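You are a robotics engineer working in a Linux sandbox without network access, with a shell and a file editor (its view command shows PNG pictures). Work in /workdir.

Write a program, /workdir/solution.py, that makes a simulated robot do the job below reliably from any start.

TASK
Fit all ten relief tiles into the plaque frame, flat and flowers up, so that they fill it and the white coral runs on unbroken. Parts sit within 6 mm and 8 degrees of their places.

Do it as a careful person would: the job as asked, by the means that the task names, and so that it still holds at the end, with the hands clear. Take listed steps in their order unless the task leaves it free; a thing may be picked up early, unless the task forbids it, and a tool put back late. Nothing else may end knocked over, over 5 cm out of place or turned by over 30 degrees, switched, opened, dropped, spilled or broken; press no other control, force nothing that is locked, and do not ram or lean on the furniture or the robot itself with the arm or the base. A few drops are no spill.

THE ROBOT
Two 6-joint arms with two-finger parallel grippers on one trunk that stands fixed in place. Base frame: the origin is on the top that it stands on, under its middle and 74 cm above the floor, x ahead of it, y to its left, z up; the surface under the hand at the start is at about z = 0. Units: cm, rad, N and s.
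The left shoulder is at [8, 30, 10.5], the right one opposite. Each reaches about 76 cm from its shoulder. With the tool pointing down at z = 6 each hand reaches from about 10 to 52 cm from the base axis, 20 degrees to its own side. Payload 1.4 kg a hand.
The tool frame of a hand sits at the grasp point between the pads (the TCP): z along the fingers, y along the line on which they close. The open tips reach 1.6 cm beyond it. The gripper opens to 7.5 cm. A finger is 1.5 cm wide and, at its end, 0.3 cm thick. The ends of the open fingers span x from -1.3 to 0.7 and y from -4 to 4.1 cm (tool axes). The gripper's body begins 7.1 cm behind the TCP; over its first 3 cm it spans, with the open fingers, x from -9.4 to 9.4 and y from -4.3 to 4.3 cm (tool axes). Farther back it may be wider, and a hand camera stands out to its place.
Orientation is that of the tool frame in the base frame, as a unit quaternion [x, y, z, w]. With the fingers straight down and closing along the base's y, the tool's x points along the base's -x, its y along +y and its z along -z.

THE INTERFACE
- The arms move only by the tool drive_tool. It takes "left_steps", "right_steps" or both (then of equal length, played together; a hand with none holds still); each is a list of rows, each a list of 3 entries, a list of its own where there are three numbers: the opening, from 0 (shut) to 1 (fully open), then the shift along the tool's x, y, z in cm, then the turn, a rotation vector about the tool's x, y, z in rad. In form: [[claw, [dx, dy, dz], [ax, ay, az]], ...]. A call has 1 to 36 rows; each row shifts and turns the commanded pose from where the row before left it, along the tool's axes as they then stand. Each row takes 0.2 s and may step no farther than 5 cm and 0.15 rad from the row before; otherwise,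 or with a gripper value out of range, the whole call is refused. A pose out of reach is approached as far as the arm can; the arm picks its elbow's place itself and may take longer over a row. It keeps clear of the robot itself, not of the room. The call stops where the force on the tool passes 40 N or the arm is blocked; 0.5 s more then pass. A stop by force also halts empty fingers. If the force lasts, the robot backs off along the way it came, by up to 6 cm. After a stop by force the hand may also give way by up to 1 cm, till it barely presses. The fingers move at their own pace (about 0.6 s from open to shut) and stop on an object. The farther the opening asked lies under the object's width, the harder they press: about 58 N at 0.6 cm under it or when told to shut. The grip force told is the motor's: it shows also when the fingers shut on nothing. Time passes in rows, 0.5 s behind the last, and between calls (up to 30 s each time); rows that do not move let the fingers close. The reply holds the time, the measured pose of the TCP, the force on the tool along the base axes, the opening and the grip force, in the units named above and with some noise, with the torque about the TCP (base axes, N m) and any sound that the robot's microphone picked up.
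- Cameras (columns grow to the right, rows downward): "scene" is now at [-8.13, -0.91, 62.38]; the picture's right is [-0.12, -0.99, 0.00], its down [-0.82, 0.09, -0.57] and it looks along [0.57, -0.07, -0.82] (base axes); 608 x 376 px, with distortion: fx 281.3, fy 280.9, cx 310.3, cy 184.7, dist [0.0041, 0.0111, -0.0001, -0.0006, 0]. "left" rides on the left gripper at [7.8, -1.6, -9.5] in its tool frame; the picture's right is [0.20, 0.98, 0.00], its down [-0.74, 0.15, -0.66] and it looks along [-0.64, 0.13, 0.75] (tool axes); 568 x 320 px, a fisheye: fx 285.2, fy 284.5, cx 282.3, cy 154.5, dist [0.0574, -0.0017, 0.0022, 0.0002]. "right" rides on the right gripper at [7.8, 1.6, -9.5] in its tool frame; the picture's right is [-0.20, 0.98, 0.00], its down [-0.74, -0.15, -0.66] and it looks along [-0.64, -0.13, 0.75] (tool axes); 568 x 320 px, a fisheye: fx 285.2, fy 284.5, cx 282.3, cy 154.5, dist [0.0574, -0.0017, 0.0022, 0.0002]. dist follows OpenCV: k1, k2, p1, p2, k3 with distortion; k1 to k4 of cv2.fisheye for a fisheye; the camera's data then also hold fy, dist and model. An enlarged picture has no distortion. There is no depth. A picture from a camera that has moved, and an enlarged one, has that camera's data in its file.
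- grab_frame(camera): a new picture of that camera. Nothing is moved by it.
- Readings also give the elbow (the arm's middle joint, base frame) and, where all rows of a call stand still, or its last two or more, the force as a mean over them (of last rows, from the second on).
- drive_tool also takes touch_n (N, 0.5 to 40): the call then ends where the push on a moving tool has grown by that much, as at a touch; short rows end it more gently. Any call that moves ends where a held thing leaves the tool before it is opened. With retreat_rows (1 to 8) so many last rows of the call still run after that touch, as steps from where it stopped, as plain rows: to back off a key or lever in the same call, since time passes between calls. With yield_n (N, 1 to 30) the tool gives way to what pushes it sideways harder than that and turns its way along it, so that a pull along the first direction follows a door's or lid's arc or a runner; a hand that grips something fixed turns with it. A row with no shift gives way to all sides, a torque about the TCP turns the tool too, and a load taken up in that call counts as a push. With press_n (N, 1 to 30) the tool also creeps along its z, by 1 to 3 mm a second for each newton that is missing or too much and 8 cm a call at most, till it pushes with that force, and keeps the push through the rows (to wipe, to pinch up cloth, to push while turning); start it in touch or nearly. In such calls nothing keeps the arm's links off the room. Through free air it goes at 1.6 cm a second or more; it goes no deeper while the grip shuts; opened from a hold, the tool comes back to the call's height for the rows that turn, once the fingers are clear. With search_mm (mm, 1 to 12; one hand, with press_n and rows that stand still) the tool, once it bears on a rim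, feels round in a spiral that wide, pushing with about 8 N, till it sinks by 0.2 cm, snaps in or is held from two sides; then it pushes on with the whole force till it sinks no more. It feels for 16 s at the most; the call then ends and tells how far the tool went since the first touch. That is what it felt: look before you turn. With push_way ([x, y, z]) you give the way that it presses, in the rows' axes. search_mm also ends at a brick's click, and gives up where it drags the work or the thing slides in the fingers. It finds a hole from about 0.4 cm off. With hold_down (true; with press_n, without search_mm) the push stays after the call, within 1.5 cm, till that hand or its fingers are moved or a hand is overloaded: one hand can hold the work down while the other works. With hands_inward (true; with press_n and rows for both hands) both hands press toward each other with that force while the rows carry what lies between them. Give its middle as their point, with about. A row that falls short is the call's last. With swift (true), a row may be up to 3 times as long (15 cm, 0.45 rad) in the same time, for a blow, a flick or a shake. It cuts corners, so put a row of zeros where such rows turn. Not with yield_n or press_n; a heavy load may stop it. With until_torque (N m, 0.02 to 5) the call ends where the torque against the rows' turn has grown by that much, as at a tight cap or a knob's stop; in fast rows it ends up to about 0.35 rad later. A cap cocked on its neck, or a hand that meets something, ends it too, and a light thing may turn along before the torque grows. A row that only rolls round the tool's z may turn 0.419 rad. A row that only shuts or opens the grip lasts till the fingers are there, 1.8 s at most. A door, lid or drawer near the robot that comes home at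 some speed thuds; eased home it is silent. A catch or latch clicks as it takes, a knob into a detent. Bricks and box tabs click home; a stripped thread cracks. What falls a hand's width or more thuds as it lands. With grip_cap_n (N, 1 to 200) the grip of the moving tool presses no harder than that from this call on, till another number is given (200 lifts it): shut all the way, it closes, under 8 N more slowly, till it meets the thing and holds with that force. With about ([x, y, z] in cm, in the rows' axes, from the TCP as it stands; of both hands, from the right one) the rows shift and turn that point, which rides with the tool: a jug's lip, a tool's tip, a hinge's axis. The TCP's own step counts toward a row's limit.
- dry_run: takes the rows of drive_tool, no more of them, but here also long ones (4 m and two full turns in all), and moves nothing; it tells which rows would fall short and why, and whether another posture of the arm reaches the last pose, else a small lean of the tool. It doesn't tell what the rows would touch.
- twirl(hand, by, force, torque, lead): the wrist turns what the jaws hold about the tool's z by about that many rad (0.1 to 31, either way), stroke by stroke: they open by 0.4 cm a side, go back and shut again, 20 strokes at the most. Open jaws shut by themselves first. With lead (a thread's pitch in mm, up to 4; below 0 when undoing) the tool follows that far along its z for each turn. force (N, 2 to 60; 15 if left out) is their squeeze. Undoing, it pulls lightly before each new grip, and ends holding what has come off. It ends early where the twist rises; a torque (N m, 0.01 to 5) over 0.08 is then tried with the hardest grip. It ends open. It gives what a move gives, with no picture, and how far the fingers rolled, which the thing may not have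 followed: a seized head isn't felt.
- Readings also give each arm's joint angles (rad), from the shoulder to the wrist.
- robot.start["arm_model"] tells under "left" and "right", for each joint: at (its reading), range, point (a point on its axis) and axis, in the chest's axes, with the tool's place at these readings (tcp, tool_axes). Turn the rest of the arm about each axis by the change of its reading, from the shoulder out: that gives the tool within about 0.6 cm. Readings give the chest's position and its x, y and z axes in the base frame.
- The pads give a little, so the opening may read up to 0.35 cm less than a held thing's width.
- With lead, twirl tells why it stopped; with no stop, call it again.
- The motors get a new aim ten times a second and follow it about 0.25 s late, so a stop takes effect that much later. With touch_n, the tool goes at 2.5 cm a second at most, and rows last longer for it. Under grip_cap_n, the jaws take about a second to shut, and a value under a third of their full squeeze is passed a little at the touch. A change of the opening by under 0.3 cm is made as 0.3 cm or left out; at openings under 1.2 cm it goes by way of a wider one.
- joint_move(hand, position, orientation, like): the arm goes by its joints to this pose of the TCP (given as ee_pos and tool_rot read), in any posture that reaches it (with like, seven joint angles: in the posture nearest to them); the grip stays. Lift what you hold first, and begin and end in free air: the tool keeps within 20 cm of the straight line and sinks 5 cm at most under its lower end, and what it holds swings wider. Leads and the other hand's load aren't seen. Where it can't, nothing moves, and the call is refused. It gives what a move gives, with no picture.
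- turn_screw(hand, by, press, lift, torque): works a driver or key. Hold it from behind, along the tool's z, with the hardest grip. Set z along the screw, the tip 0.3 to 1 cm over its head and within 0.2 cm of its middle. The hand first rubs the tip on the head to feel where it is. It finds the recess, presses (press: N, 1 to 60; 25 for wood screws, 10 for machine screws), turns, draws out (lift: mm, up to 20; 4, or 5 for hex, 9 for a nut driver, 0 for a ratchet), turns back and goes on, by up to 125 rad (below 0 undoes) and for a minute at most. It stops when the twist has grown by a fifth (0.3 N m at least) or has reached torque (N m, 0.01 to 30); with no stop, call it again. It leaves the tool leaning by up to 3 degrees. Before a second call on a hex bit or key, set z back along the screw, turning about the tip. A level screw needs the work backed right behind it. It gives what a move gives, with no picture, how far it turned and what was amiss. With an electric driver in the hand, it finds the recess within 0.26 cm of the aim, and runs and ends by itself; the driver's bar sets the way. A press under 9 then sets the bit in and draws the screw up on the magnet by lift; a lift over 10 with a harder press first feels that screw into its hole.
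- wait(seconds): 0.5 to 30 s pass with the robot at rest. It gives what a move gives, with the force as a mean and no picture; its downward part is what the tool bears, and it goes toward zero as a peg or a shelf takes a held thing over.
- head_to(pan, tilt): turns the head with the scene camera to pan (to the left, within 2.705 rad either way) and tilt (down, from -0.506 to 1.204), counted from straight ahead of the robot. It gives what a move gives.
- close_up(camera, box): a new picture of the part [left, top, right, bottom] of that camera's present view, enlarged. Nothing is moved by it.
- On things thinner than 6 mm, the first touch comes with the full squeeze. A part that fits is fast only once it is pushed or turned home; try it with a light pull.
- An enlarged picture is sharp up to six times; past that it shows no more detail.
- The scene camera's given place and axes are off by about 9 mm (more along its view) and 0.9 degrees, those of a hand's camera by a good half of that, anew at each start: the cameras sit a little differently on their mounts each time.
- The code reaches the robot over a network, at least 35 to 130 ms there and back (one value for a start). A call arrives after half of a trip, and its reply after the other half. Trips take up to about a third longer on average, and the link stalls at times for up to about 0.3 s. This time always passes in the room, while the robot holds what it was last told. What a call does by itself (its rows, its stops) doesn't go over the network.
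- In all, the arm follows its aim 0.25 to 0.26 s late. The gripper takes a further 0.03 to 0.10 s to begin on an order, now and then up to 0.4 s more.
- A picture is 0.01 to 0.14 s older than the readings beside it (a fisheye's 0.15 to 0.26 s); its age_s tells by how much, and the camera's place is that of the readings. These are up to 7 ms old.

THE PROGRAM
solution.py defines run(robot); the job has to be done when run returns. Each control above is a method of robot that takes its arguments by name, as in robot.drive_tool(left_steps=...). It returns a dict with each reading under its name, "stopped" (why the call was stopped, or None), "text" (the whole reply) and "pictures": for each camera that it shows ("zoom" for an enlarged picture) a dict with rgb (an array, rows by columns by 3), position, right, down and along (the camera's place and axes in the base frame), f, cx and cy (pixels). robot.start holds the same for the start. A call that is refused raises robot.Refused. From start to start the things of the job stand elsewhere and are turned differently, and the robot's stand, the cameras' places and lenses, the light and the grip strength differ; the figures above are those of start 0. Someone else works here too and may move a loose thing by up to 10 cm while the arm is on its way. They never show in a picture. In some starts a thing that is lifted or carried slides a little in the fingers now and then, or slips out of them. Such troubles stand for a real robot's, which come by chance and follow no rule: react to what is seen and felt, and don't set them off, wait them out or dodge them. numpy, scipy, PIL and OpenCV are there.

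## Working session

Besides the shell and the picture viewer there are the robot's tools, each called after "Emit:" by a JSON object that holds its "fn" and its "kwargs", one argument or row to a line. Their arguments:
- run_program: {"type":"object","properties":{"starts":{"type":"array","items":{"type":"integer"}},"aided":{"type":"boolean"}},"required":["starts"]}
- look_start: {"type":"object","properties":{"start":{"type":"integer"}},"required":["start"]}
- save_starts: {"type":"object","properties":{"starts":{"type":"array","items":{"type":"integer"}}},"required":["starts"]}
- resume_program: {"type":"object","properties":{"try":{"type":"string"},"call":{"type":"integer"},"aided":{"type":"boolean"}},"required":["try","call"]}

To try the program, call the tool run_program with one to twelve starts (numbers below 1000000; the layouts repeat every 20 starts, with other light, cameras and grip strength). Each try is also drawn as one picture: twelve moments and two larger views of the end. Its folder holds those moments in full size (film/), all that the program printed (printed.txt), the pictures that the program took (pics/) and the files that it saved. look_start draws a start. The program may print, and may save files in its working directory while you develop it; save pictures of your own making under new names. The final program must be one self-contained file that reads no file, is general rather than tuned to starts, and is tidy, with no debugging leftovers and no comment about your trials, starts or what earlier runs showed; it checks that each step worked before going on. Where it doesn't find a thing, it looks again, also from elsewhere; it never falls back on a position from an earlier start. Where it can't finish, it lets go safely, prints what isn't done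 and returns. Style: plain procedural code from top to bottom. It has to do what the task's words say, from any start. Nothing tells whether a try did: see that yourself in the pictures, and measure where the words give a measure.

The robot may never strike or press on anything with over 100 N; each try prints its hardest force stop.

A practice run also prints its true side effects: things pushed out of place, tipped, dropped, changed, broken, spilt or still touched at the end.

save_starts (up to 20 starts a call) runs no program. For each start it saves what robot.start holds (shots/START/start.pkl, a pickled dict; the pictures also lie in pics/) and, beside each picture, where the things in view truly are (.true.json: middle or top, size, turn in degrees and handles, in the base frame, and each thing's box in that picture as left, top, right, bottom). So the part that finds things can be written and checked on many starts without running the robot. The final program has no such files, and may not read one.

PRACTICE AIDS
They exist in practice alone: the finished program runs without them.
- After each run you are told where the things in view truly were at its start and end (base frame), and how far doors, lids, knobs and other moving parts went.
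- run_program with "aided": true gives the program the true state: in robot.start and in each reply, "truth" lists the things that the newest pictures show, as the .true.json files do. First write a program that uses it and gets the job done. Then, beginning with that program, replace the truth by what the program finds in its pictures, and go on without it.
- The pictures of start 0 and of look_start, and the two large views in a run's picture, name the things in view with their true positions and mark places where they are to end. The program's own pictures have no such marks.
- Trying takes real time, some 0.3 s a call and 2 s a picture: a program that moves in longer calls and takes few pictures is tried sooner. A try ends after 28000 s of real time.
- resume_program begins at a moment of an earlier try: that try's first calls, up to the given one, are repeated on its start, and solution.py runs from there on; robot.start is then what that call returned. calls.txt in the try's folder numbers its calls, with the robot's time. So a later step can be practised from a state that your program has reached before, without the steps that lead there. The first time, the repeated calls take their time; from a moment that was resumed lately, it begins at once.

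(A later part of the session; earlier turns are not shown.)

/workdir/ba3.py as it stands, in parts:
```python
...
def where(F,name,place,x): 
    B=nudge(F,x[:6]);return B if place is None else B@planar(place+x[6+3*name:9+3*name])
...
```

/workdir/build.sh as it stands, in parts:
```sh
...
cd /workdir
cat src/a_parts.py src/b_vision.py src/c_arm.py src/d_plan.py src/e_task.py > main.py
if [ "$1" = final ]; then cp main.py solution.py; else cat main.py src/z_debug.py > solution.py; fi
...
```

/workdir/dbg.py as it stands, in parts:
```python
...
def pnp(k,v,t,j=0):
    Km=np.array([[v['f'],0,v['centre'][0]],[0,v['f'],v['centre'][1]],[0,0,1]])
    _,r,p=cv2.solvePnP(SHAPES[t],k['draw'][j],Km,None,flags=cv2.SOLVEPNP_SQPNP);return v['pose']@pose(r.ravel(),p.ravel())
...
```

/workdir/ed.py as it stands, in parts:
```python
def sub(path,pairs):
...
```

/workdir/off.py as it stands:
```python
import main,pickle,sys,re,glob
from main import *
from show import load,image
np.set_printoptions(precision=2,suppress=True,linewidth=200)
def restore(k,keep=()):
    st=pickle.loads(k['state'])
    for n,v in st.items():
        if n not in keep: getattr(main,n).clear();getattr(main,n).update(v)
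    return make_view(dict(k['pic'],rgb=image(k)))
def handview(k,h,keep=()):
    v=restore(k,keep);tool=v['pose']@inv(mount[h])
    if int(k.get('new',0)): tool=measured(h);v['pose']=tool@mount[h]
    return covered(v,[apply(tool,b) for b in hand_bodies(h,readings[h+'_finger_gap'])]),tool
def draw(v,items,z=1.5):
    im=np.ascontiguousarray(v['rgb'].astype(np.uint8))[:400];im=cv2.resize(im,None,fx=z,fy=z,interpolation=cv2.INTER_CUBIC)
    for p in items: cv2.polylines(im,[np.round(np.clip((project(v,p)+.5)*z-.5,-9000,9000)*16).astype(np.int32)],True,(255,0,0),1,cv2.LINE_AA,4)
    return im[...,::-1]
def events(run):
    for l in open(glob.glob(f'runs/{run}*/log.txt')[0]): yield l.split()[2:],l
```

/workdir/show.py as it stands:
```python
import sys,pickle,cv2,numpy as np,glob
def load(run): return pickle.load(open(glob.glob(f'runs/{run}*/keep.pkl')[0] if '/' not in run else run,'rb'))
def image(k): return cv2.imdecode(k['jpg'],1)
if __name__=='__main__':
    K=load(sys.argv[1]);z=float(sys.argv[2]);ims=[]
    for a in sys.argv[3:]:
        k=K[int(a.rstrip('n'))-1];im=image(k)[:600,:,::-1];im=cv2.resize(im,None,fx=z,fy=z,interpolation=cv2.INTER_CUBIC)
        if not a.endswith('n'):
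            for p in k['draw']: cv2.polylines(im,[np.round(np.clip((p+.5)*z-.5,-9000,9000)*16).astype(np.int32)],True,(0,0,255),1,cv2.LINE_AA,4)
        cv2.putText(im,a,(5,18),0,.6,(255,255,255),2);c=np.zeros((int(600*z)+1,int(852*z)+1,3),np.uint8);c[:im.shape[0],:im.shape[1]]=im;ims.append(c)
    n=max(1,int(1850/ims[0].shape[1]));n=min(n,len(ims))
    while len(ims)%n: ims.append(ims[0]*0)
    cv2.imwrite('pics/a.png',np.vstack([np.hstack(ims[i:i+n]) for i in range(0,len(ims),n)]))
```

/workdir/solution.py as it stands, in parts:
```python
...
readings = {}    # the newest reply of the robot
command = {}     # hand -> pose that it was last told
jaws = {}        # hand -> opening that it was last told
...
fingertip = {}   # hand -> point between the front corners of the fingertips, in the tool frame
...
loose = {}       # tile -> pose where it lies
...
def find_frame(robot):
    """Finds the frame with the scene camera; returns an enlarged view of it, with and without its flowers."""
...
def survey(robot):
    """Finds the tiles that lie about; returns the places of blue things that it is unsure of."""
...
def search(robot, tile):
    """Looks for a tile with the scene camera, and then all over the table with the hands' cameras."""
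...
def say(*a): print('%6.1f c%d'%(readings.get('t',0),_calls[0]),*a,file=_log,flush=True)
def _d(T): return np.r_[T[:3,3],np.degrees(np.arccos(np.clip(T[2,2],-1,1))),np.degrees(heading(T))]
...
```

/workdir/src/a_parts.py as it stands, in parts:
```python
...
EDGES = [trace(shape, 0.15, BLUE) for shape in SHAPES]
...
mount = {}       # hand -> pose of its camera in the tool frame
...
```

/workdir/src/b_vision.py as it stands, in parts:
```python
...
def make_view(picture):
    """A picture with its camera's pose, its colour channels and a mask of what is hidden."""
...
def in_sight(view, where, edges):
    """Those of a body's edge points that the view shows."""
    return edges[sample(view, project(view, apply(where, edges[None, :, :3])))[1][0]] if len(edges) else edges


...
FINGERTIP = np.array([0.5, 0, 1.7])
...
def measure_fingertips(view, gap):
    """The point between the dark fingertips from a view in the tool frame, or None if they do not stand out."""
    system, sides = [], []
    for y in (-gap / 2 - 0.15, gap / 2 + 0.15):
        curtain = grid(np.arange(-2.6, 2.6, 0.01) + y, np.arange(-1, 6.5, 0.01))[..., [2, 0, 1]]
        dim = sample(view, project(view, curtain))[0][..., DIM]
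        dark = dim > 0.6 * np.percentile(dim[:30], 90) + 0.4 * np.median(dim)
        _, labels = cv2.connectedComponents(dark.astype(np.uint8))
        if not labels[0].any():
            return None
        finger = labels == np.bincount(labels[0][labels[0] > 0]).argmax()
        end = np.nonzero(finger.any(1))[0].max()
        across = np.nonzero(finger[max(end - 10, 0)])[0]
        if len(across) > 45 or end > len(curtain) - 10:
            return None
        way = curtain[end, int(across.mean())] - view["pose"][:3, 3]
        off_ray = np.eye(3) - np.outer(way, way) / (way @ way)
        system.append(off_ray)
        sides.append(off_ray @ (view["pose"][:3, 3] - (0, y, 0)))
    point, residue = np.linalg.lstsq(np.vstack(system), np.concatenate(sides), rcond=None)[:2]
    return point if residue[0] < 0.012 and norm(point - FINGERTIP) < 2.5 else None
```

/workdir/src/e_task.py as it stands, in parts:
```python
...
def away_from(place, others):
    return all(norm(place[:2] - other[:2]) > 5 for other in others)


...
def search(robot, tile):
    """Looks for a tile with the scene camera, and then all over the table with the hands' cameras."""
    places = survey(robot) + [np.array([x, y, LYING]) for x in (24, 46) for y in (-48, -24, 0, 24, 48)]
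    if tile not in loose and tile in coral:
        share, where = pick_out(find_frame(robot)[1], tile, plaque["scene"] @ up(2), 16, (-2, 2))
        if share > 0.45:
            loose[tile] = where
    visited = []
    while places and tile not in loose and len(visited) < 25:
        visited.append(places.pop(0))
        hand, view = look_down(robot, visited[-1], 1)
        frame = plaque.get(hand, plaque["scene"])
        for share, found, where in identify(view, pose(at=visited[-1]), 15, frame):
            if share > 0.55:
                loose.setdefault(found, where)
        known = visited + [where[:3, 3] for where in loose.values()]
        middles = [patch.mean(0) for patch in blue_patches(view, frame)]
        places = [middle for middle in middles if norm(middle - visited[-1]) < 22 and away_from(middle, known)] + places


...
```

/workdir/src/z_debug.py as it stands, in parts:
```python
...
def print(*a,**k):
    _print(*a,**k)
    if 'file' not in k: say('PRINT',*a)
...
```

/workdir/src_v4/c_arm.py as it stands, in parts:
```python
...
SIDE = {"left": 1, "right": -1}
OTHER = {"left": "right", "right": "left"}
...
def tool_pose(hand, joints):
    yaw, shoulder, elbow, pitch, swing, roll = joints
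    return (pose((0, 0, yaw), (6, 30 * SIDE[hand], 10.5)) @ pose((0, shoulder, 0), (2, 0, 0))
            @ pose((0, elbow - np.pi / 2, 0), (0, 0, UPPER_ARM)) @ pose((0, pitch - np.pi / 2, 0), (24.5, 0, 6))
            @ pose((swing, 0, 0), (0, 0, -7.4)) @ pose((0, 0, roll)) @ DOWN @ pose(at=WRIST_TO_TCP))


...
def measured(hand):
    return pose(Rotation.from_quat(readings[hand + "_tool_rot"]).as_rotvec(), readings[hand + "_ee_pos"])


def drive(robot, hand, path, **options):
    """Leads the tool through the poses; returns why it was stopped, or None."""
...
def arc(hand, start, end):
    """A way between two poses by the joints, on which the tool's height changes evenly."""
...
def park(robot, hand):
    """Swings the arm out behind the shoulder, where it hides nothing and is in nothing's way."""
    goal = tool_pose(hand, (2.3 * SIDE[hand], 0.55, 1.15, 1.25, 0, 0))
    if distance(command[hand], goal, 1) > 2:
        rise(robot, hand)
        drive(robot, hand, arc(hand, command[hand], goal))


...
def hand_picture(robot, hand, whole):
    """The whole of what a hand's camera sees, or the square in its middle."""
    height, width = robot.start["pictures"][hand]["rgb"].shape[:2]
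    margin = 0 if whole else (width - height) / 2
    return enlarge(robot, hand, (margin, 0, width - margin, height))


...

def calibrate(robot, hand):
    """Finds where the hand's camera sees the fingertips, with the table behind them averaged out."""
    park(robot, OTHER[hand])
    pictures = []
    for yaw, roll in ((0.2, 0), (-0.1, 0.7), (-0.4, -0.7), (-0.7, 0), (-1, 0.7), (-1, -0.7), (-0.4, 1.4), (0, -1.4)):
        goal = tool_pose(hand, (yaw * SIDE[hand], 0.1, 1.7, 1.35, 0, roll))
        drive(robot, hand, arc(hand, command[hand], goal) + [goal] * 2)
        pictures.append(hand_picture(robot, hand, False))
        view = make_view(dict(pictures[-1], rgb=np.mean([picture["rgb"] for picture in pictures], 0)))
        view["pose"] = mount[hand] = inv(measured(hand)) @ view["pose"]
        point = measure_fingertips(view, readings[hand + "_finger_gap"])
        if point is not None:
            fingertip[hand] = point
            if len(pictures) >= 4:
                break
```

View /workdir/pics/a.png

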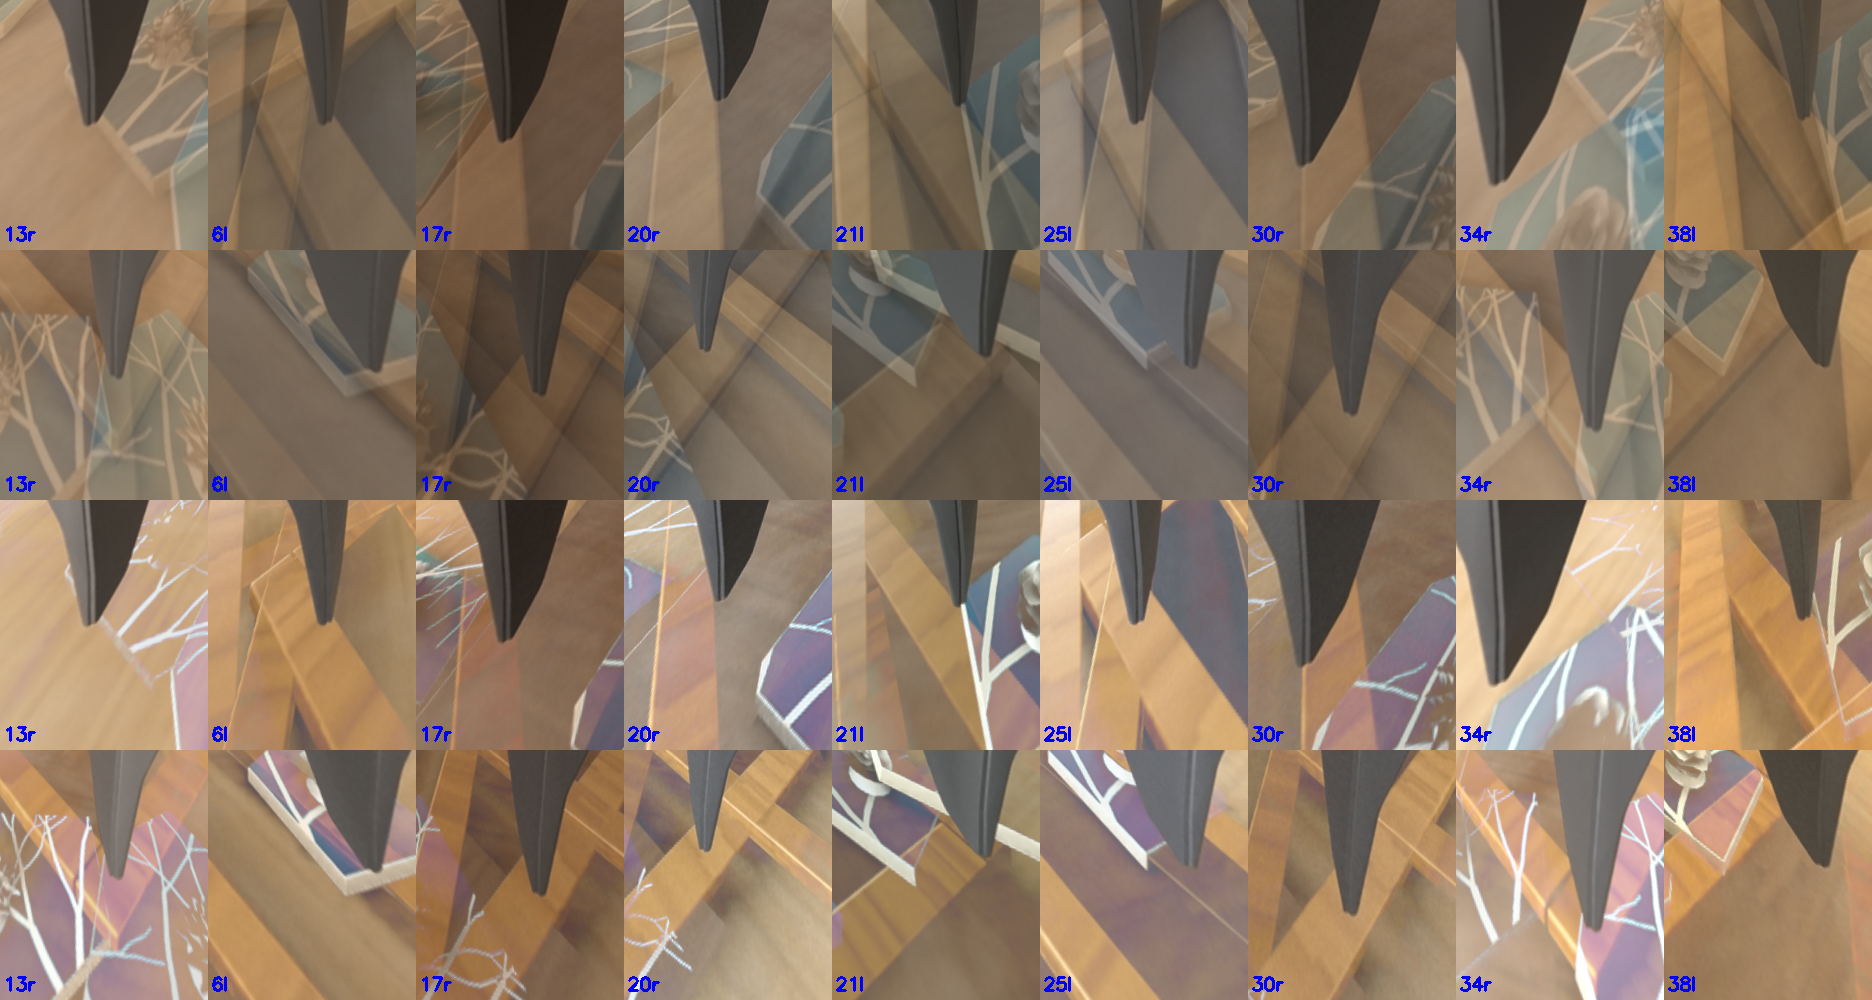

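```bash
cd /workdir && cat > /tmp/ft4.py <<'E'
import sys;sys.path.insert(0,'/workdir')
from off import *
import inspect
src=inspect.getsource(main.measure_fingertips).replace("if len(across) > 45 or end > len(curtain) - 10:","info.append(len(across))\n        if 0:").replace("return point if residue[0] < 0.012 and norm(point - FINGERTIP) < 2.5 else None","return point,residue")
info=[];D=pickle.load(open('/tmp/cal.pkl','rb'))
for back in (10,15):
 exec(src.replace('end - 10','end - %d'%back))
 for w in (1,2):
  for F in (np.max,np.mean):
   for n in (3,4):
    bad=[];E=[];W=[]
    for run,h,pic,P,gap,ims,old in D:
        r,_,b=np.moveaxis(np.array(ims[:n],float),-1,0);f=F(r+w*abs(r-b),0)
        v=make_view(dict(pic,rgb=np.dstack([f]*3)));v['pose']=P;info.clear();p,res=measure_fingertips(v,gap)
        o=np.array(old[:-1].split(),float);name=run[9:]+h[0];o={'2r':(1.36,.05,2.07),'34r':(1.8,.17,1.16)}.get(name,o);e=norm(p-o);E.append(e);W+=info
        if e>.2 or res[0]>.012: bad.append('%s:%.2f,%.3f,%s'%(name,e,res[0],info))
    print(back,w,F.__name__,n,'med %.3f'%np.median(E),np.percentile(W,[0,5,50,100]),' '.join(bad))
E
python3 /tmp/ft4.py
```

```text
10 1 max 3 med 0.024 [17.   24.25 30.   40.  ] 6l:1.16,0.998,[40, 34] 25l:1.02,1.285,[39, 38] 30r:0.25,0.000,[22, 30]
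10 1 max 4 med 0.024 [ 7.   24.25 29.   38.  ] 6l:0.29,0.001,[30, 35] 21l:1.11,0.087,[8, 32] 23l:0.39,0.000,[35, 32] 25l:4.78,1.509,[7, 38] 30r:0.28,0.000,[21, 28]
10 1 mean 3 med 0.022 [ 18.    23.75  30.   125.  ] 11l:1.55,2.041,[73, 30] 12l:1.21,1.642,[125, 31] 6l:1.15,1.019,[39, 37] 30r:0.22,0.000,[27, 26] 38l:1.15,0.998,[26, 32]
10 1 mean 4 med 0.018 [ 5.  19.5 29.  34. ] 1l:2.74,0.548,[18, 33] 6l:2.40,0.423,[12, 34] 19l:3.86,0.276,[26, 30] 21l:0.93,0.067,[7, 29] 25l:4.36,0.156,[5, 32] 30r:0.27,0.000,[20, 27] 38l:1.07,0.014,[8, 32]
10 2 max 3 med 0.025 [ 4.   24.75 29.   38.  ] 6l:1.18,1.006,[27, 38] 25l:1.35,0.255,[4, 35] 30r:0.22,0.000,[29, 28]
10 2 max 4 med 0.026 [ 7.   24.75 29.   38.  ] 6l:0.29,0.001,[28, 38] 23l:1.34,0.001,[10, 31] 25l:4.79,1.474,[7, 35] 30r:0.29,0.000,[24, 28]
10 2 mean 3 med 0.027 [ 19.    24.75  30.   150.  ] 11l:1.50,2.079,[87, 31] 12l:1.13,1.684,[150, 31] 6l:1.15,1.026,[42, 37] 30r:0.21,0.000,[29, 28] 38l:1.20,0.960,[24, 32]
10 2 mean 4 med 0.025 [ 5.  14.5 29.  35. ] 1l:3.07,0.735,[16, 33] 6l:3.51,1.357,[6, 35] 19l:3.86,0.272,[26, 30] 21l:0.72,0.030,[5, 30] 23l:1.68,0.012,[8, 30] 25l:3.58,0.445,[8, 32] 30r:0.23,0.000,[27, 28] 38l:1.09,0.015,[10, 31]
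15 1 max 3 med 0.041 [27. 30. 35. 44.] 6l:1.12,1.006,[40, 42] 25l:1.04,1.294,[40, 44]
15 1 max 4 med 0.046 [10. 29. 35. 44.] 6l:0.24,0.001,[35, 42] 21l:1.11,0.087,[11, 37] 23l:0.41,0.000,[43, 38] 25l:4.80,1.515,[10, 44]
15 1 mean 3 med 0.045 [ 27.  29.  35. 128.] 11l:1.53,2.054,[75, 36] 12l:1.18,1.652,[128, 37] 6l:1.13,1.025,[40, 42] 38l:1.19,1.005,[30, 39]
15 1 mean 4 med 0.042 [ 9.  26.5 34.  41. ] 1l:2.77,0.551,[22, 38] 6l:2.36,0.422,[18, 41] 19l:3.92,0.278,[32, 39] 21l:0.90,0.067,[9, 33] 25l:3.37,0.139,[11, 36] 38l:1.10,0.014,[11, 38]
15 2 max 3 med 0.038 [ 4. 29. 35. 43.] 6l:1.18,1.007,[25, 43] 25l:1.32,0.257,[4, 43]
15 2 max 4 med 0.043 [11. 29. 35. 43.] 6l:0.25,0.001,[34, 43] 23l:0.65,0.001,[29, 36] 25l:4.81,1.479,[11, 43] 30r:0.21,0.000,[36, 33]
15 2 mean 3 med 0.042 [ 24.    29.75  35.   151.  ] 11l:1.44,2.114,[102, 37] 12l:1.11,1.698,[151, 37] 6l:1.12,1.032,[42, 42] 38l:1.22,0.965,[24, 38]
15 2 mean 4 med 0.043 [ 6.  12.5 34.  41. ] 1l:2.96,0.726,[9, 38] 6l:3.51,1.359,[10, 41] 19l:3.95,0.276,[31, 38] 21l:0.68,0.030,[6, 36] 23l:1.65,0.012,[9, 36] 25l:3.58,0.445,[11, 37] 38l:1.11,0.015,[13, 37]
```

```bash
cd /workdir && python3 - <<'E'
from ed import sub
sub('src/b_vision.py',[("if len(across) > 45 or end > len(curtain) - 10:","if not 12 < len(across) < 45 or end > len(curtain) - 10:")])
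sub('src/c_arm.py',[("for yaw, roll in ((0.2, 0), (-0.1, 0.7), (-0.4, -0.7), (-0.7, 0), (-1, 0.7), (-1, -0.7), (-0.4, 1.4), (0, -1.4)):",
"for yaw, roll in zip((1, 0.7, 0.4, 0.1, -0.3, -0.9, -0.9, -0.2, 0.5, 1.2), (0, 0.7, -0.7, 0, 0.7, -0.7, 0.7, -1.4, 1.4, -0.7)):"),
("if len(pictures) >= 4:","if len(pictures) >= 10:")])
E
./build.sh; cat >> solution.py <<'E'
def _run(robot):
    global survey
    readings.update(robot.wait(seconds=0.5))
    for hand in SIDE: command[hand], jaws[hand], fingertip[hand] = measured(hand), 1.0, FINGERTIP
    for hand in SIDE: calibrate(robot, hand)
    find_frame(robot);survey(robot)
    seen=dict(loose);survey=lambda robot:[]
    loose.clear();search(robot,10)
    for t in range(10): say('RESULT',t,_d(seen[t]) if t in seen else None,_d(loose[t]) if t in loose else None)
    print(len(seen),len(loose))
E
```

```text
(no output)
```

Emit:
{"fn": "run_program", "kwargs": {
  "starts": [22,102,105,106,109,114,118,101],
  "aided": true
}}

```text
start 22: the program ran to its end; ended at 312 s after 132 calls; force stops 0; side effects: none; picture: runs/019_start22/film.png
truly, at the start (base frame, cm): plaque frame middle [30.0, 16.0, 1.2], turned -90.0 degrees; relief tile middle [17.1, 57.2, 2.4], turned -104.0 degrees; relief tile middle [18.8, 39.1, 2.2], turned -114.0 degrees; relief tile middle [32.0, 45.0, 2.4], turned -65.0 degrees; relief tile middle [48.0, 58.4, 1.9], turned -144.0 degrees; relief tile middle [49.8, 30.0, 1.4], turned -98.0 degrees; relief tile middle [18.0, -5.7, 2.2], turned 40.0 degrees; relief tile middle [24.0, -30.8, 1.4], turned 97.0 degrees; relief tile middle [29.4, -16.0, 2.4], turned -133.0 degrees; relief tile middle [51.7, -1.9, 1.4], turned -38.0 degrees; relief tile middle [47.1,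 -23.6, 2.2], turned -86.0 degrees; tile board middle [31.0, 46.0, 0.5], turned -90.0 degrees; second tile board middle [31.0, -14.0, 0.5], turned -90.0 degrees
truly, at the end (base frame, cm): plaque frame middle [30.0, 16.0, 1.2], turned -90.0 degrees; relief tile middle [17.1, 57.2, 2.4], turned -104.0 degrees; relief tile middle [18.8, 39.1, 2.2], turned -114.0 degrees; relief tile middle [32.0, 45.0, 2.4], turned -65.0 degrees; relief tile middle [48.0, 58.4, 1.9], turned -144.0 degrees; relief tile middle [49.8, 30.0, 1.4], turned -98.0 degrees; relief tile middle [18.0, -5.7, 2.2], turned 40.0 degrees; relief tile middle [24.0, -30.8, 1.4], turned 97.0 degrees; relief tile middle [29.4, -16.0, 2.4], turned -133.0 degrees; relief tile middle [51.7, -1.9, 1.4], turned -38.0 degrees; relief tile middle [47.1, -23.6, 2.2], turned -86.0 degrees; tile board middle [31.0, 46.0, 0.5], turned -90.0 degrees
9 10

start 102: the program ran to its end; ended at 311 s after 117 calls; force stops 0; side effects: none; picture: runs/019_start102/film.png
truly, at the start (base frame, cm): plaque frame middle [30.0, 16.0, 1.2], turned -90.0 degrees; relief tile middle [17.1, 57.2, 2.4], turned -104.0 degrees; relief tile middle [18.8, 39.1, 2.2], turned -114.0 degrees; relief tile middle [32.0, 45.0, 2.4], turned -65.0 degrees; relief tile middle [48.0, 58.4, 1.9], turned -144.0 degrees; relief tile middle [49.8, 30.0, 1.4], turned -98.0 degrees; relief tile middle [18.0, -5.7, 2.2], turned 40.0 degrees; relief tile middle [24.0, -30.8, 1.4], turned 97.0 degrees; relief tile middle [29.4, -16.0, 2.4], turned -133.0 degrees; relief tile middle [51.7, -1.9, 1.4], turned -38.0 degrees; relief tile middle [47.1, -23.6, 2.2], turned -86.0 degrees; tile board middle [31.0, 46.0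, 0.5], turned -90.0 degrees; second tile board middle [31.0, -14.0, 0.5], turned -90.0 degrees
truly, at the end (base frame, cm): plaque frame middle [30.0, 16.0, 1.2], turned -90.0 degrees; relief tile middle [17.1, 57.2, 2.4], turned -104.0 degrees; relief tile middle [18.8, 39.1, 2.2], turned -114.0 degrees; relief tile middle [32.0, 45.0, 2.4], turned -65.0 degrees; relief tile middle [48.0, 58.4, 1.9], turned -144.0 degrees; relief tile middle [49.8, 30.0, 1.4], turned -98.0 degrees; relief tile middle [18.0, -5.7, 2.2], turned 40.0 degrees; relief tile middle [24.0, -30.8, 1.4], turned 97.0 degrees; relief tile middle [29.4, -16.0, 2.4], turned -133.0 degrees; relief tile middle [51.7, -1.9, 1.4], turned -38.0 degrees; relief tile middle [47.1, -23.6, 2.2], turned -86.0 degrees; tile board middle [31.0, 46.0, 0.5], turned -90.0 degrees
10 10

start 105: the program ran to its end; ended at 343 s after 134 calls; force stops 0; side effects: none; picture: runs/019_start105/film.png
truly, at the start (base frame, cm): plaque frame middle [35.0, 16.0, 1.2], turned -90.0 degrees; relief tile middle [23.7, 56.4, 2.4], turned -66.0 degrees; relief tile middle [25.2, 40.6, 2.2], turned -117.0 degrees; relief tile middle [38.7, 45.8, 2.4], turned -68.0 degrees; relief tile middle [57.5, 53.1, 1.7], turned 150.0 degrees; relief tile middle [54.7, 29.8, 1.4], turned 163.0 degrees; relief tile middle [23.0, -6.3, 2.2], turned 40.0 degrees; relief tile middle [21.5, -24.3, 2.4], turned -109.0 degrees; relief tile middle [34.6, -16.4, 2.4], turned -132.0 degrees; relief tile middle [56.2, -7.8, 1.4], turned -57.0 degrees; relief tile middle [49.6, -30.8, 1.2], turned -133.0 degrees; second tile board middle [36.1, -14.4, 0.5], turned -89.0 degrees; tile board middle [37.8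, 46.9, 0.5], turned -93.0 degrees
truly, at the end (base frame, cm): plaque frame middle [35.0, 16.0, 1.2], turned -90.0 degrees; relief tile middle [23.7, 56.4, 2.4], turned -66.0 degrees; relief tile middle [25.2, 40.6, 2.2], turned -117.0 degrees; relief tile middle [47.6, 47.8, 2.4], turned -69.0 degrees; relief tile middle [57.5, 53.1, 1.7], turned 150.0 degrees; relief tile middle [54.7, 29.8, 1.4], turned 163.0 degrees; relief tile middle [23.0, -6.3, 2.2], turned 40.0 degrees; relief tile middle [21.5, -24.3, 2.4], turned -109.0 degrees; relief tile middle [34.6, -16.4, 2.4], turned -132.0 degrees; relief tile middle [56.2, -7.8, 1.4], turned -57.0 degrees; relief tile middle [49.6, -30.8, 1.2], turned -133.0 degrees; tile board middle [37.8, 46.9, 0.5], turned -93.0 degrees
10 10

start 106: the program ran to its end; ended at 309 s after 111 calls; force stops 0; side effects: none; picture: runs/019_start106/film.png
truly, at the start (base frame, cm): plaque frame middle [35.0, 16.0, 1.2], turned -90.0 degrees; relief tile middle [26.6, 54.2, 2.4], turned 82.0 degrees; relief tile middle [26.0, 41.2, 2.2], turned -111.0 degrees; relief tile middle [38.8, 47.8, 2.4], turned -62.0 degrees; relief tile middle [55.4, 51.5, 1.9], turned 37.0 degrees; relief tile middle [56.9, 24.1, 1.4], turned -90.0 degrees; relief tile middle [21.3, -7.2, 2.2], turned 40.0 degrees; relief tile middle [19.9, -24.0, 2.4], turned -69.0 degrees; relief tile middle [32.9, -17.3, 2.4], turned -132.0 degrees; relief tile middle [55.2, -9.0, 1.4], turned -154.0 degrees; relief tile middle [32.6, -30.8, 1.8], turned -7.0 degrees; second tile board middle [34.4, -15.3, 0.5], turned -89.0 degrees; tile board middle [37.8, 48.8, 0.5], turned -87.0 degrees
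truly, at the end (base frame, cm): plaque frame middle [35.0, 16.0, 1.2], turned -90.0 degrees; relief tile middle [26.6, 54.2, 2.4], turned 82.0 degrees; relief tile middle [26.0, 41.2, 2.2], turned -111.0 degrees; relief tile middle [38.8, 47.8, 2.4], turned -62.0 degrees; relief tile middle [55.4, 51.5, 1.9], turned 37.0 degrees; relief tile middle [56.9, 24.1, 1.4], turned -90.0 degrees; relief tile middle [21.3, -7.2, 2.2], turned 40.0 degrees; relief tile middle [19.9, -24.0, 2.4], turned -69.0 degrees; relief tile middle [32.9, -17.3, 2.4], turned -132.0 degrees; relief tile middle [55.2, -9.0, 1.4], turned -154.0 degrees; relief tile middle [32.6, -30.8, 1.8], turned -7.0 degrees; tile board middle [37.8, 48.8, 0.5], turned -87.0 degrees
10 10

start 109: the program ran to its end; ended at 290 s after 105 calls; force stops 0; side effects: none; picture: runs/019_start109/film.png
truly, at the start (base frame, cm): plaque frame middle [30.0, 11.0, 1.2], turned -90.0 degrees; relief tile middle [19.3, 51.1, 2.4], turned -107.0 degrees; relief tile middle [19.5, 36.8, 2.2], turned -118.0 degrees; relief tile middle [33.0, 41.9, 2.4], turned -68.0 degrees; relief tile middle [45.1, 53.5, 2.2], turned 152.0 degrees; relief tile middle [51.9, 24.0, 1.4], turned 177.0 degrees; relief tile middle [16.5, -11.7, 2.2], turned 38.0 degrees; relief tile middle [39.4, -26.1, 2.4], turned 6.0 degrees; relief tile middle [27.6, -22.2, 2.4], turned -134.0 degrees; relief tile middle [49.3, -16.4, 1.4], turned -120.0 degrees; relief tile middle [31.6, -36.2, 1.2], turned -90.0 degrees; second tile board middle [29.3, -20.3, 0.5], turned -91.0 degrees; tile board middle [32.1, 43.0, 0.5], turned -93.0 degrees
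truly, at the end (base frame, cm): plaque frame middle [30.0, 11.0, 1.2], turned -90.0 degrees; relief tile middle [19.3, 51.1, 2.4], turned -107.0 degrees; relief tile middle [19.5, 36.8, 2.2], turned -118.0 degrees; relief tile middle [33.0, 41.9, 2.4], turned -68.0 degrees; relief tile middle [45.1, 53.5, 2.2], turned 152.0 degrees; relief tile middle [51.9, 24.0, 1.4], turned 177.0 degrees; relief tile middle [16.5, -11.7, 2.2], turned 38.0 degrees; relief tile middle [39.4, -26.1, 2.4], turned 6.0 degrees; relief tile middle [27.6, -22.2, 2.4], turned -134.0 degrees; relief tile middle [49.3, -16.4, 1.4], turned -120.0 degrees; relief tile middle [31.6, -36.2, 1.2], turned -90.0 degrees; tile board middle [32.1, 43.0, 0.5], turned -93.0 degrees
10 10

start 114: the program ran to its end; ended at 314 s after 107 calls; force stops 0; side effects: none; picture: runs/019_start114/film.png
truly, at the start (base frame, cm): plaque frame middle [35.0, 6.0, 1.2], turned -90.0 degrees; relief tile middle [19.2, 45.8, 2.0], turned 59.0 degrees; relief tile middle [25.8, 29.8, 2.2], turned -111.0 degrees; relief tile middle [38.6, 36.5, 2.4], turned -62.0 degrees; relief tile middle [40.9, 50.6, 2.0], turned -132.0 degrees; relief tile middle [54.0, 12.5, 1.4], turned 54.0 degrees; relief tile middle [24.1, -27.7, 2.2], turned 77.0 degrees; relief tile middle [20.3, -39.1, 2.1], turned 103.0 degrees; relief tile middle [36.2, -26.6, 2.4], turned -131.0 degrees; relief tile middle [55.0, -25.8, 2.1], turned 160.0 degrees; relief tile middle [31.9, -40.8, 1.2], turned 92.0 degrees; second tile board middle [37.8, -24.6, 0.5], turned -88.0 degrees; tile board middle [37.6, 37.4, 0.5], turned -86.0 degrees
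truly, at the end (base frame, cm): plaque frame middle [35.0, 6.0, 1.2], turned -90.0 degrees; relief tile middle [19.2, 45.8, 2.0], turned 59.0 degrees; relief tile middle [25.8, 29.8, 2.2], turned -111.0 degrees; relief tile middle [38.6, 36.5, 2.4], turned -62.0 degrees; relief tile middle [40.9, 50.6, 2.0], turned -132.0 degrees; relief tile middle [54.0, 12.5, 1.4], turned 54.0 degrees; relief tile middle [24.1, -27.7, 2.2], turned 77.0 degrees; relief tile middle [20.3, -39.1, 2.1], turned 103.0 degrees; relief tile middle [36.2, -26.6, 2.4], turned -131.0 degrees; relief tile middle [55.0, -25.8, 2.1], turned 160.0 degrees; relief tile middle [31.9, -40.8, 1.2], turned 92.0 degrees; tile board middle [37.6, 37.4, 0.5], turned -86.0 degrees
10 10

start 118: the program ran to its end; ended at 314 s after 110 calls; force stops 0; side effects: none; picture: runs/019_start118/film.png
truly, at the start (base frame, cm): plaque frame middle [35.0, 6.0, 1.2], turned -90.0 degrees; relief tile middle [25.1, 42.0, 2.4], turned 79.0 degrees; relief tile middle [23.8, 29.1, 2.2], turned -114.0 degrees; relief tile middle [37.0, 35.0, 2.4], turned -65.0 degrees; relief tile middle [57.3, 29.9, 1.2], turned 151.0 degrees; relief tile middle [54.4, 0.2, 1.4], turned 112.0 degrees; relief tile middle [23.0, -15.7, 2.2], turned 40.0 degrees; relief tile middle [24.2, -41.2, 1.4], turned 73.0 degrees; relief tile middle [34.4, -26.0, 2.4], turned -133.0 degrees; relief tile middle [53.4, -12.1, 2.1], turned -74.0 degrees; relief tile middle [55.9, -25.7, 1.7], turned 135.0 degrees; second tile board middle [36.0, -24.0, 0.5], turned -90.0 degrees; tile board middle [36.0, 36.0, 0.5], turned -90.0 degrees
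truly, at the end (base frame, cm): plaque frame middle [35.0, 6.0, 1.2], turned -90.0 degrees; relief tile middle [25.1, 42.0, 2.4], turned 79.0 degrees; relief tile middle [23.8, 29.1, 2.2], turned -114.0 degrees; relief tile middle [37.0, 35.0, 2.4], turned -65.0 degrees; relief tile middle [57.3, 29.9, 1.2], turned 151.0 degrees; relief tile middle [54.4, 0.2, 1.4], turned 112.0 degrees; relief tile middle [23.0, -15.7, 2.2], turned 40.0 degrees; relief tile middle [24.2, -41.2, 1.4], turned 73.0 degrees; relief tile middle [34.4, -26.0, 2.4], turned -133.0 degrees; relief tile middle [53.4, -12.1, 2.1], turned -74.0 degrees; relief tile middle [55.9, -25.7, 1.7], turned 135.0 degrees; tile board middle [36.0, 36.0, 0.5], turned -90.0 degrees
10 10

start 101: the program ran to its end; ended at 291 s after 108 calls; force stops 0; side effects: none; picture: runs/019_start101/film.png
truly, at the start (base frame, cm): plaque frame middle [35.0, 6.0, 1.2], turned -90.0 degrees; relief tile middle [19.8, 46.9, 2.4], turned 109.0 degrees; relief tile middle [23.8, 29.1, 2.2], turned -114.0 degrees; relief tile middle [37.0, 35.0, 2.4], turned -65.0 degrees; relief tile middle [39.7, 48.7, 2.1], turned -144.0 degrees; relief tile middle [55.1, 25.7, 2.0], turned 102.0 degrees; relief tile middle [22.2, -17.5, 2.2], turned 43.0 degrees; relief tile middle [24.4, -40.0, 2.1], turned 3.0 degrees; relief tile middle [34.2, -27.2, 2.4], turned -130.0 degrees; relief tile middle [56.1, -16.6, 1.7], turned 41.0 degrees; relief tile middle [49.2, -40.5, 1.7], turned 54.0 degrees; second tile board middle [35.7, -25.1, 0.5], turned -87.0 degrees; tile board middle [36.0, 36.0, 0.5], turned -90.0 degrees
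truly, at the end (base frame, cm): plaque frame middle [35.0, 6.0, 1.2], turned -90.0 degrees; relief tile middle [19.8, 46.9, 2.4], turned 109.0 degrees; relief tile middle [23.8, 29.1, 2.2], turned -114.0 degrees; relief tile middle [37.0, 35.0, 2.4], turned -65.0 degrees; relief tile middle [39.7, 48.7, 2.1], turned -144.0 degrees; relief tile middle [55.1, 25.7, 2.0], turned 102.0 degrees; relief tile middle [22.2, -17.5, 2.2], turned 43.0 degrees; relief tile middle [24.4, -40.0, 2.1], turned 3.0 degrees; relief tile middle [34.2, -27.2, 2.4], turned -130.0 degrees; relief tile middle [56.1, -16.6, 1.7], turned 41.0 degrees; relief tile middle [49.2, -40.5, 1.7], turned 54.0 degrees; tile board middle [36.0, 36.0, 0.5], turned -90.0 degrees
10 10
```

```bash
cd /workdir; python3 - <<'E'
import glob,re,numpy as np
np.set_printoptions(precision=2,suppress=True,linewidth=200)
for f in sorted(glob.glob('runs/019_*/log.txt')):
    P=[];o=[];bad=[];n=0
    for l in open(f):
        w=l.split()[2:]
        if not w: continue
        if w[0]=='tips': P.append(np.array(l.split('[')[1].strip()[:-1].split(),float) if '[' in l else np.full(3,np.nan))
        if w[0]=='tip': o.append('%s %s'%(P[-1],' '.join('%.0f'%(100*np.linalg.norm(p-P[-1])) for p in P[:-1])));P=[]
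        if w[0]=='lookdown': n+=1
        if w[0]=='STOP': bad.append(l[:120])
        if w[0]=='RESULT':
            a=[np.array(x.split(),float) for x in re.findall(r'\[([^\]]*)\]',l)]
            if len(a)<2 or np.linalg.norm(a[0][:2]-a[1][:2])>5 or abs((a[0][4]-a[1][4]+180)%360-180)>10: bad.append(' '.join(w))
    print(f[9:-8],' | '.join(o),n,bad)
E
grep "lookdown" runs/019_start22/log.txt | cut -c13-140; grep -n "identify" runs/019_start22/log.txt | sed -n 19,30p | cut -c1-150
```

```text
start101 [1.35 0.2  1.25] 6 9 14 6 5 22 10 24 16 | [ 0.96 -0.34  0.64] 250 11 4 8 16 14 17 3 17 13 []
start102 [0.3  0.51 1.29] 11 17 11 8 3 30 10 27 25 | [0.58 0.03 0.6 ] 8 15 7 15 16 15 11 8 17 16 ['RESULT 8 [ 52.32 -1.96 2.25 1.05 -38.6 ] [ 20.41 34.86 5.54 21.4 136.24]']
start105 [ 0.95 -0.77  0.93] 16 20 15 7 6 35 12 29 28 | [ 0.41 -0.15  2.05] 7 9 6 10 15 13 21 4 14 12 ['RESULT 8 [ 57.65 -8.61 2.12 0.81 -58.25] [ 48.24 -32.54 4.73 10.9 -80.86]']
start106 [ 0.02 -0.28  1.28] nan nan 12 6 3 21 12 25 18 | [0.57 0.44 1.57] 8 14 4 10 13 14 16 6 16 13 []
start109 [ 0.71 -0.48  1.99] 8 10 9 6 4 20 9 20 17 | [ 0.68 -0.18  1.88] 7 14 8 15 18 18 20 6 20 12 []
start114 [0.39 0.01 2.8 ] 9 17 11 6 3 29 9 31 22 | [ 0.27 -0.2   2.28] 9 17 8 16 21 18 21 9 19 13 ['RESULT 1 [ 26.32 30.06 3.09 0.44 -110.93] [ 18.19 -40.59 -1.94 28.57 112.08]']
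start118 [0.4  0.73 2.27] 2 5 13 8 8 22 12 23 14 | [ 1.06 -0.3   1.96] 93 12 8 14 14 11 17 2 15 14 []
start22 [ 0.34 -0.45  0.87] 10 13 11 6 4 30 10 26 18 | [0.09 0.31 1.98] 7 9 4 9 12 11 12 6 14 13 ['RESULT 3 None [ 47.86 58.68 2.12 23.26 -142.36]']
ookdown [ 24.  -48.    1.3] right [] [ 23.83 -45.23  21.42] [ 23.87 -54.01  12.61]
ookdown [ 24.  -24.    1.3] right [] [ 21.23 -23.96  21.41] [ 29.99 -24.06  12.58]
ookdown [20.4  -5.83  1.3 ] right [6, 7] [17.8  -7.53 20.6 ] [25.96 -2.64 12.59]
lookdown [24.   0.   1.3] left [5, 6, 7] [21.19 -0.31 19.62] [30.59  1.4  11.7 ]
lookdown [24.  24.   1.3] left [5, 6, 7] [21.28 24.08 20.33] [30.14 24.38 11.64]
lookdown [30.82 43.38  1.3 ] left [1, 5, 6, 7] [31.11 40.61 20.43] [29.45 49.26 11.69]
lookdown [24.  48.   1.3] left [0, 1, 2, 5, 6, 7] [24.06 45.2  20.19] [23.72 54.06 11.51]
lookdown [ 46.  -48.    1.3] right [0, 1, 2, 5, 6, 7] [ 47.59 -47.02  23.53] [ 42.05 -49.79  12.75]
lookdown [ 45.96 -26.92   1.3 ] right [0, 1, 2, 5, 6, 7] [ 47.02 -25.01  22.85] [ 43.19 -30.95  12.62]
lookdown [ 46.  -24.    1.3] right [0, 1, 2, 5, 6, 7, 9] [ 46.67 -22.16  23.36] [ 44.13 -27.91  12.63]
lookdown [46.   0.   1.3] left [0, 1, 2, 5, 6, 7, 9] [46.19 -1.31 23.37] [45.24  2.99 11.77]
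lookdown [46.  24.   1.3] left [0, 1, 2, 5, 6, 7, 8, 9] [46.83 21.87 21.86] [43.89 28.36 11.7 ]
lookdown [46.  48.   1.3] left [0, 1, 2, 4, 5, 6, 7, 8, 9] [47.7  46.97 22.52] [41.96 49.63 11.85]
42: 111.6 c67   identify p36 [51.  60.5] 0.42 8 [50.4  61.57  0.77 28.8  93.16]
45: 194.2 c90   identify p47 [ 24. -48.] 0.00 None None
47: 201.4 c93   identify p48 [ 24. -24.] 0.94 6 [ 24.96 -29.6   -0.02   3.72  96.91]
48: 201.4 c93   identify p48 [ 24. -24.] 0.78 7 [  31.52  -14.45    1.4     4.5  -132.62]
49: 201.4 c93   identify p48 [ 24. -24.] 0.00 None None
51: 207.2 c96   identify p49 [20.4  -5.83] 0.80 7 [  30.54  -12.86    1.31    4.71 -133.11]
52: 207.2 c96   identify p49 [20.4  -5.83] 0.66 5 [19.1  -3.37  1.5   3.03 39.31]
53: 207.2 c96   identify p49 [20.4  -5.83] 0.00 None None
55: 233.3 c102   identify p50 [24.  0.] 0.77 7 [  30.3   -16.22    3.14    4.11 -130.84]
56: 233.3 c102   identify p50 [24.  0.] 0.17 5 [18.91 -7.99 -1.41 21.5  48.03]
58: 239.3 c105   identify p51 [24. 24.] 0.71 1 [  18.61   37.43    2.92    9.16 -111.18]
59: 239.3 c105   identify p51 [24. 24.] 0.20 6 [39.08 29.    5.95 14.58 52.  ]
```

```bash
cd /workdir && cat > /tmp/hs.py <<'E'
import sys;sys.path.insert(0,'/workdir')
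from dbg import *
G=[]
for f in sorted(glob.glob('runs/019_*/keep.pkl')):
    run=f.split('/')[1];K=load(f);S={};rec=[];on=False
    for w,l in events(run):
        a=[np.array(x.split(),float) for x in re.findall(r'\[([^\]]*)\]',l)] if w and w[0] in('RESULT','identify') else None
        if w and w[0]=='lookdown': on=True;hand=l.split('] ')[1].split()[0];j=0
        if on and w and w[0]=='identify' and len(a)>1:
            m=re.search(r'\] ([\d.]+) (\w+)',l);rec.append((int(w[1][1:]),float(m[1]),int(m[2]),a[0],a[1],hand,j));j+=1
        if w and w[0]=='RESULT': S[int(w[1])]=a[0]
    for i,s,t,p,x,h,j in rec:
        if s<.45: continue
        ok=norm(S[t][:2]-x[:2])<6 and abs((S[t][4]-x[4]+180)%360-180)<10
        v,_=handview(K[i-1],h);wh=pnp(K[i-1],v,t,j);sh=len(in_sight(v,wh,EDGES[t]))/len(EDGES[t]);G.append((ok,s,sh))
        if not ok: print(run,i,s,t,'d %.0f shown %.2f'%(norm(p-x[:2]),sh),x)
G=np.array(G);m=G[:,0]>0;print(m.sum(),np.percentile(G[m,1],[0,5,20,50]),np.percentile(G[m,2],[0,5,20,50]),np.sort(G[m&(G[:,2]>.9),1])[:12])
E
python3 /tmp/hs.py
```

```text
019_start101 43 0.5 8 d 12 shown 0.55 [ 55.27 -15.63   0.93  23.78 171.69]
019_start102 39 0.61 8 d 20 shown 0.83 [ 20.41  34.86   5.54  21.4  136.24]
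019_start102 48 0.68 9 d 23 shown 1.00 [ 47.56  29.82   0.54   6.41 -73.83]
019_start105 53 0.55 8 d 16 shown 0.74 [ 48.24 -32.54   4.73  10.9  -80.86]
019_start105 58 0.81 2 d 3 shown 1.00 [ 48.68  49.35   2.45   1.96 -66.41]
019_start105 58 0.48 8 d 15 shown 0.55 [  31.4    43.79    5.84   26.59 -112.77]
019_start105 59 0.8 2 d 6 shown 0.89 [ 48.5   48.85   2.4    2.46 -66.99]
019_start106 48 0.53 5 d 17 shown 0.52 [ 36.75 -15.79   5.09  12.17 132.79]
019_start106 50 0.58 6 d 17 shown 0.96 [  30.09   41.52    6.04   14.02 -116.5 ]
019_start109 43 0.46 5 d 14 shown 1.00 [ 32.53 -21.66   6.53   6.39 135.34]
019_start114 35 0.65 1 d 9 shown 0.55 [ 18.19 -40.59  -1.94  28.57 112.08]
019_start114 40 0.61 6 d 16 shown 0.59 [37.19 49.44  3.91  9.82 46.38]
019_start114 41 0.5 6 d 18 shown 1.00 [  29.15   34.63    6.25   19.98 -111.18]
019_start114 42 0.61 6 d 14 shown 0.97 [37.49 49.99  4.06 12.34 47.29]
019_start114 44 0.53 1 d 15 shown 1.00 [ 36.39 -35.72   5.1   16.01 138.46]
019_start114 46 0.6 8 d 14 shown 1.00 [53.19 12.19 -3.74 28.54 -5.46]
019_start114 47 0.61 6 d 21 shown 1.00 [  30.64   34.26    6.01   20.96 -109.84]
019_start118 35 0.45 6 d 8 shown 0.43 [ 24.71 -39.64  -1.02  16.87 -95.31]
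019_start118 37 0.53 8 d 20 shown 0.75 [ 23.31 -42.53  -3.25  30.89   6.37]
019_start118 41 0.57 5 d 16 shown 1.00 [  25.83   39.55    4.3    21.74 -159.45]
019_start118 45 0.57 8 d 15 shown 0.48 [ 55.33 -11.66  -1.66  21.57 -87.66]
019_start118 46 0.48 2 d 15 shown 0.39 [ 53.52 -12.88  -0.44  17.09 104.36]
019_start22 57 0.53 5 d 19 shown 0.60 [ 32.71 -13.69   6.68  17.15 126.25]
147 [0.51 0.63 0.74 0.84] [0.48 0.62 0.8  1.  ] [0.51 0.54 0.63 0.64 0.65 0.65 0.66 0.69 0.71 0.72 0.74 0.75]
```

```bash
cd /workdir && python3 - <<'E'
from ed import sub
sub('src/e_task.py',[("""            if share > 0.55:
                loose.setdefault(found, where)
""","""            if share > (0.7 if away_from(where[:3, 3], visited[-1:]) else 0.55):
                loose[found] = where
""")])
sub('src/c_arm.py',[(("def calibrate(robot, hand):",None),'''def calibrate(robot, hand):
    """Finds where the hand's camera sees the fingertips, with the table behind them averaged out."""
    park(robot, OTHER[hand])
    mount[hand] = inv(measured(hand)) @ make_view(hand_picture(robot, hand, False))["pose"]
    pictures = []
    for i, yaw in enumerate((1, 0.7, 0.4, 0.1, -0.3, -0.7, -1, -0.2, 0.5, 1.2)):
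        goal = tool_pose(hand, (yaw * SIDE[hand], 0.1, 1.7, 1.35, 0, 0.7 * (i % 3 - 1)))
        drive(robot, hand, arc(hand, command[hand], goal) + [goal] * 2)
        pictures.append(hand_picture(robot, hand, False))
        view = make_view(dict(pictures[-1], rgb=np.mean([picture["rgb"] for picture in pictures], 0)))
        point = measure_fingertips(dict(view, pose=mount[hand]), readings[hand + "_finger_gap"])
        if point is not None:
            change, fingertip[hand] = norm(point - fingertip[hand]), point
            if change < 0.1 and len(pictures) >= 5:
                break
''')])
E
./build.sh; cat > /tmp/ft5.py <<'E'
import sys;sys.path.insert(0,'/workdir')
from off import *
for f in sorted(glob.glob('runs/019_*/keep.pkl')):
    run=f.split('/')[1];K=load(f);ids=[];o=[]
    for w,l in events(run):
        if w and w[0]=='tips': ids.append(int(w[1]))
        if w and w[0]=='tip':
            v=restore(K[ids[0]-1]);M=inv(measured(w[1]))@v['pose'];P=[]
            for i in ids:
                v=restore(K[i-1]);p=measure_fingertips(dict(v,pose=M),readings[w[1]+'_finger_gap']);P.append(np.full(3,np.nan) if p is None else p)
            o.append('%s %s'%(P[-1],' '.join('%.0f'%(100*norm(p-P[-1])) for p in P[:-1])));ids=[]
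    print(run[4:],' | '.join(o))
E
python3 /tmp/ft5.py
```

```text
start101 [1.34 0.25 1.24] 2 2 1 2 1 1 1 2 1 | [ 0.88 -0.36  0.67] 249 2 1 4 2 2 2 1 1
start102 [0.31 0.41 1.3 ] 1 2 2 1 1 0 1 0 2 | [ 0.57 -0.05  0.59] 2 1 3 3 1 2 1 1 0
start105 [ 1.   -0.63  0.88] 4 4 3 3 2 2 1 1 2 | [ 0.42 -0.09  2.04] 5 3 3 3 0 2 2 2 0
start106 [ 0.08 -0.28  1.28] nan nan 2 1 2 2 0 0 0 | [0.65 0.46 1.56] 8 1 2 2 3 0 1 0 1
start109 [ 0.74 -0.53  1.98] 3 2 1 1 1 0 2 1 1 | [ 0.72 -0.21  1.88] 5 1 2 0 3 9 5 3 3
start114 [ 0.38 -0.08  2.79] 2 3 0 2 2 1 1 1 3 | [ 0.23 -0.28  2.27] 1 4 5 2 1 1 1 2 1
start118 [0.4  0.75 2.28] 1 1 2 1 2 2 2 1 2 | [ 1.14 -0.22  1.95] 109 2 3 0 1 1 2 0 0
start22 [ 0.43 -0.4   0.87] 2 3 1 2 0 0 0 2 0 | [0.15 0.35 1.96] 2 2 2 1 1 0 1 0 1
```

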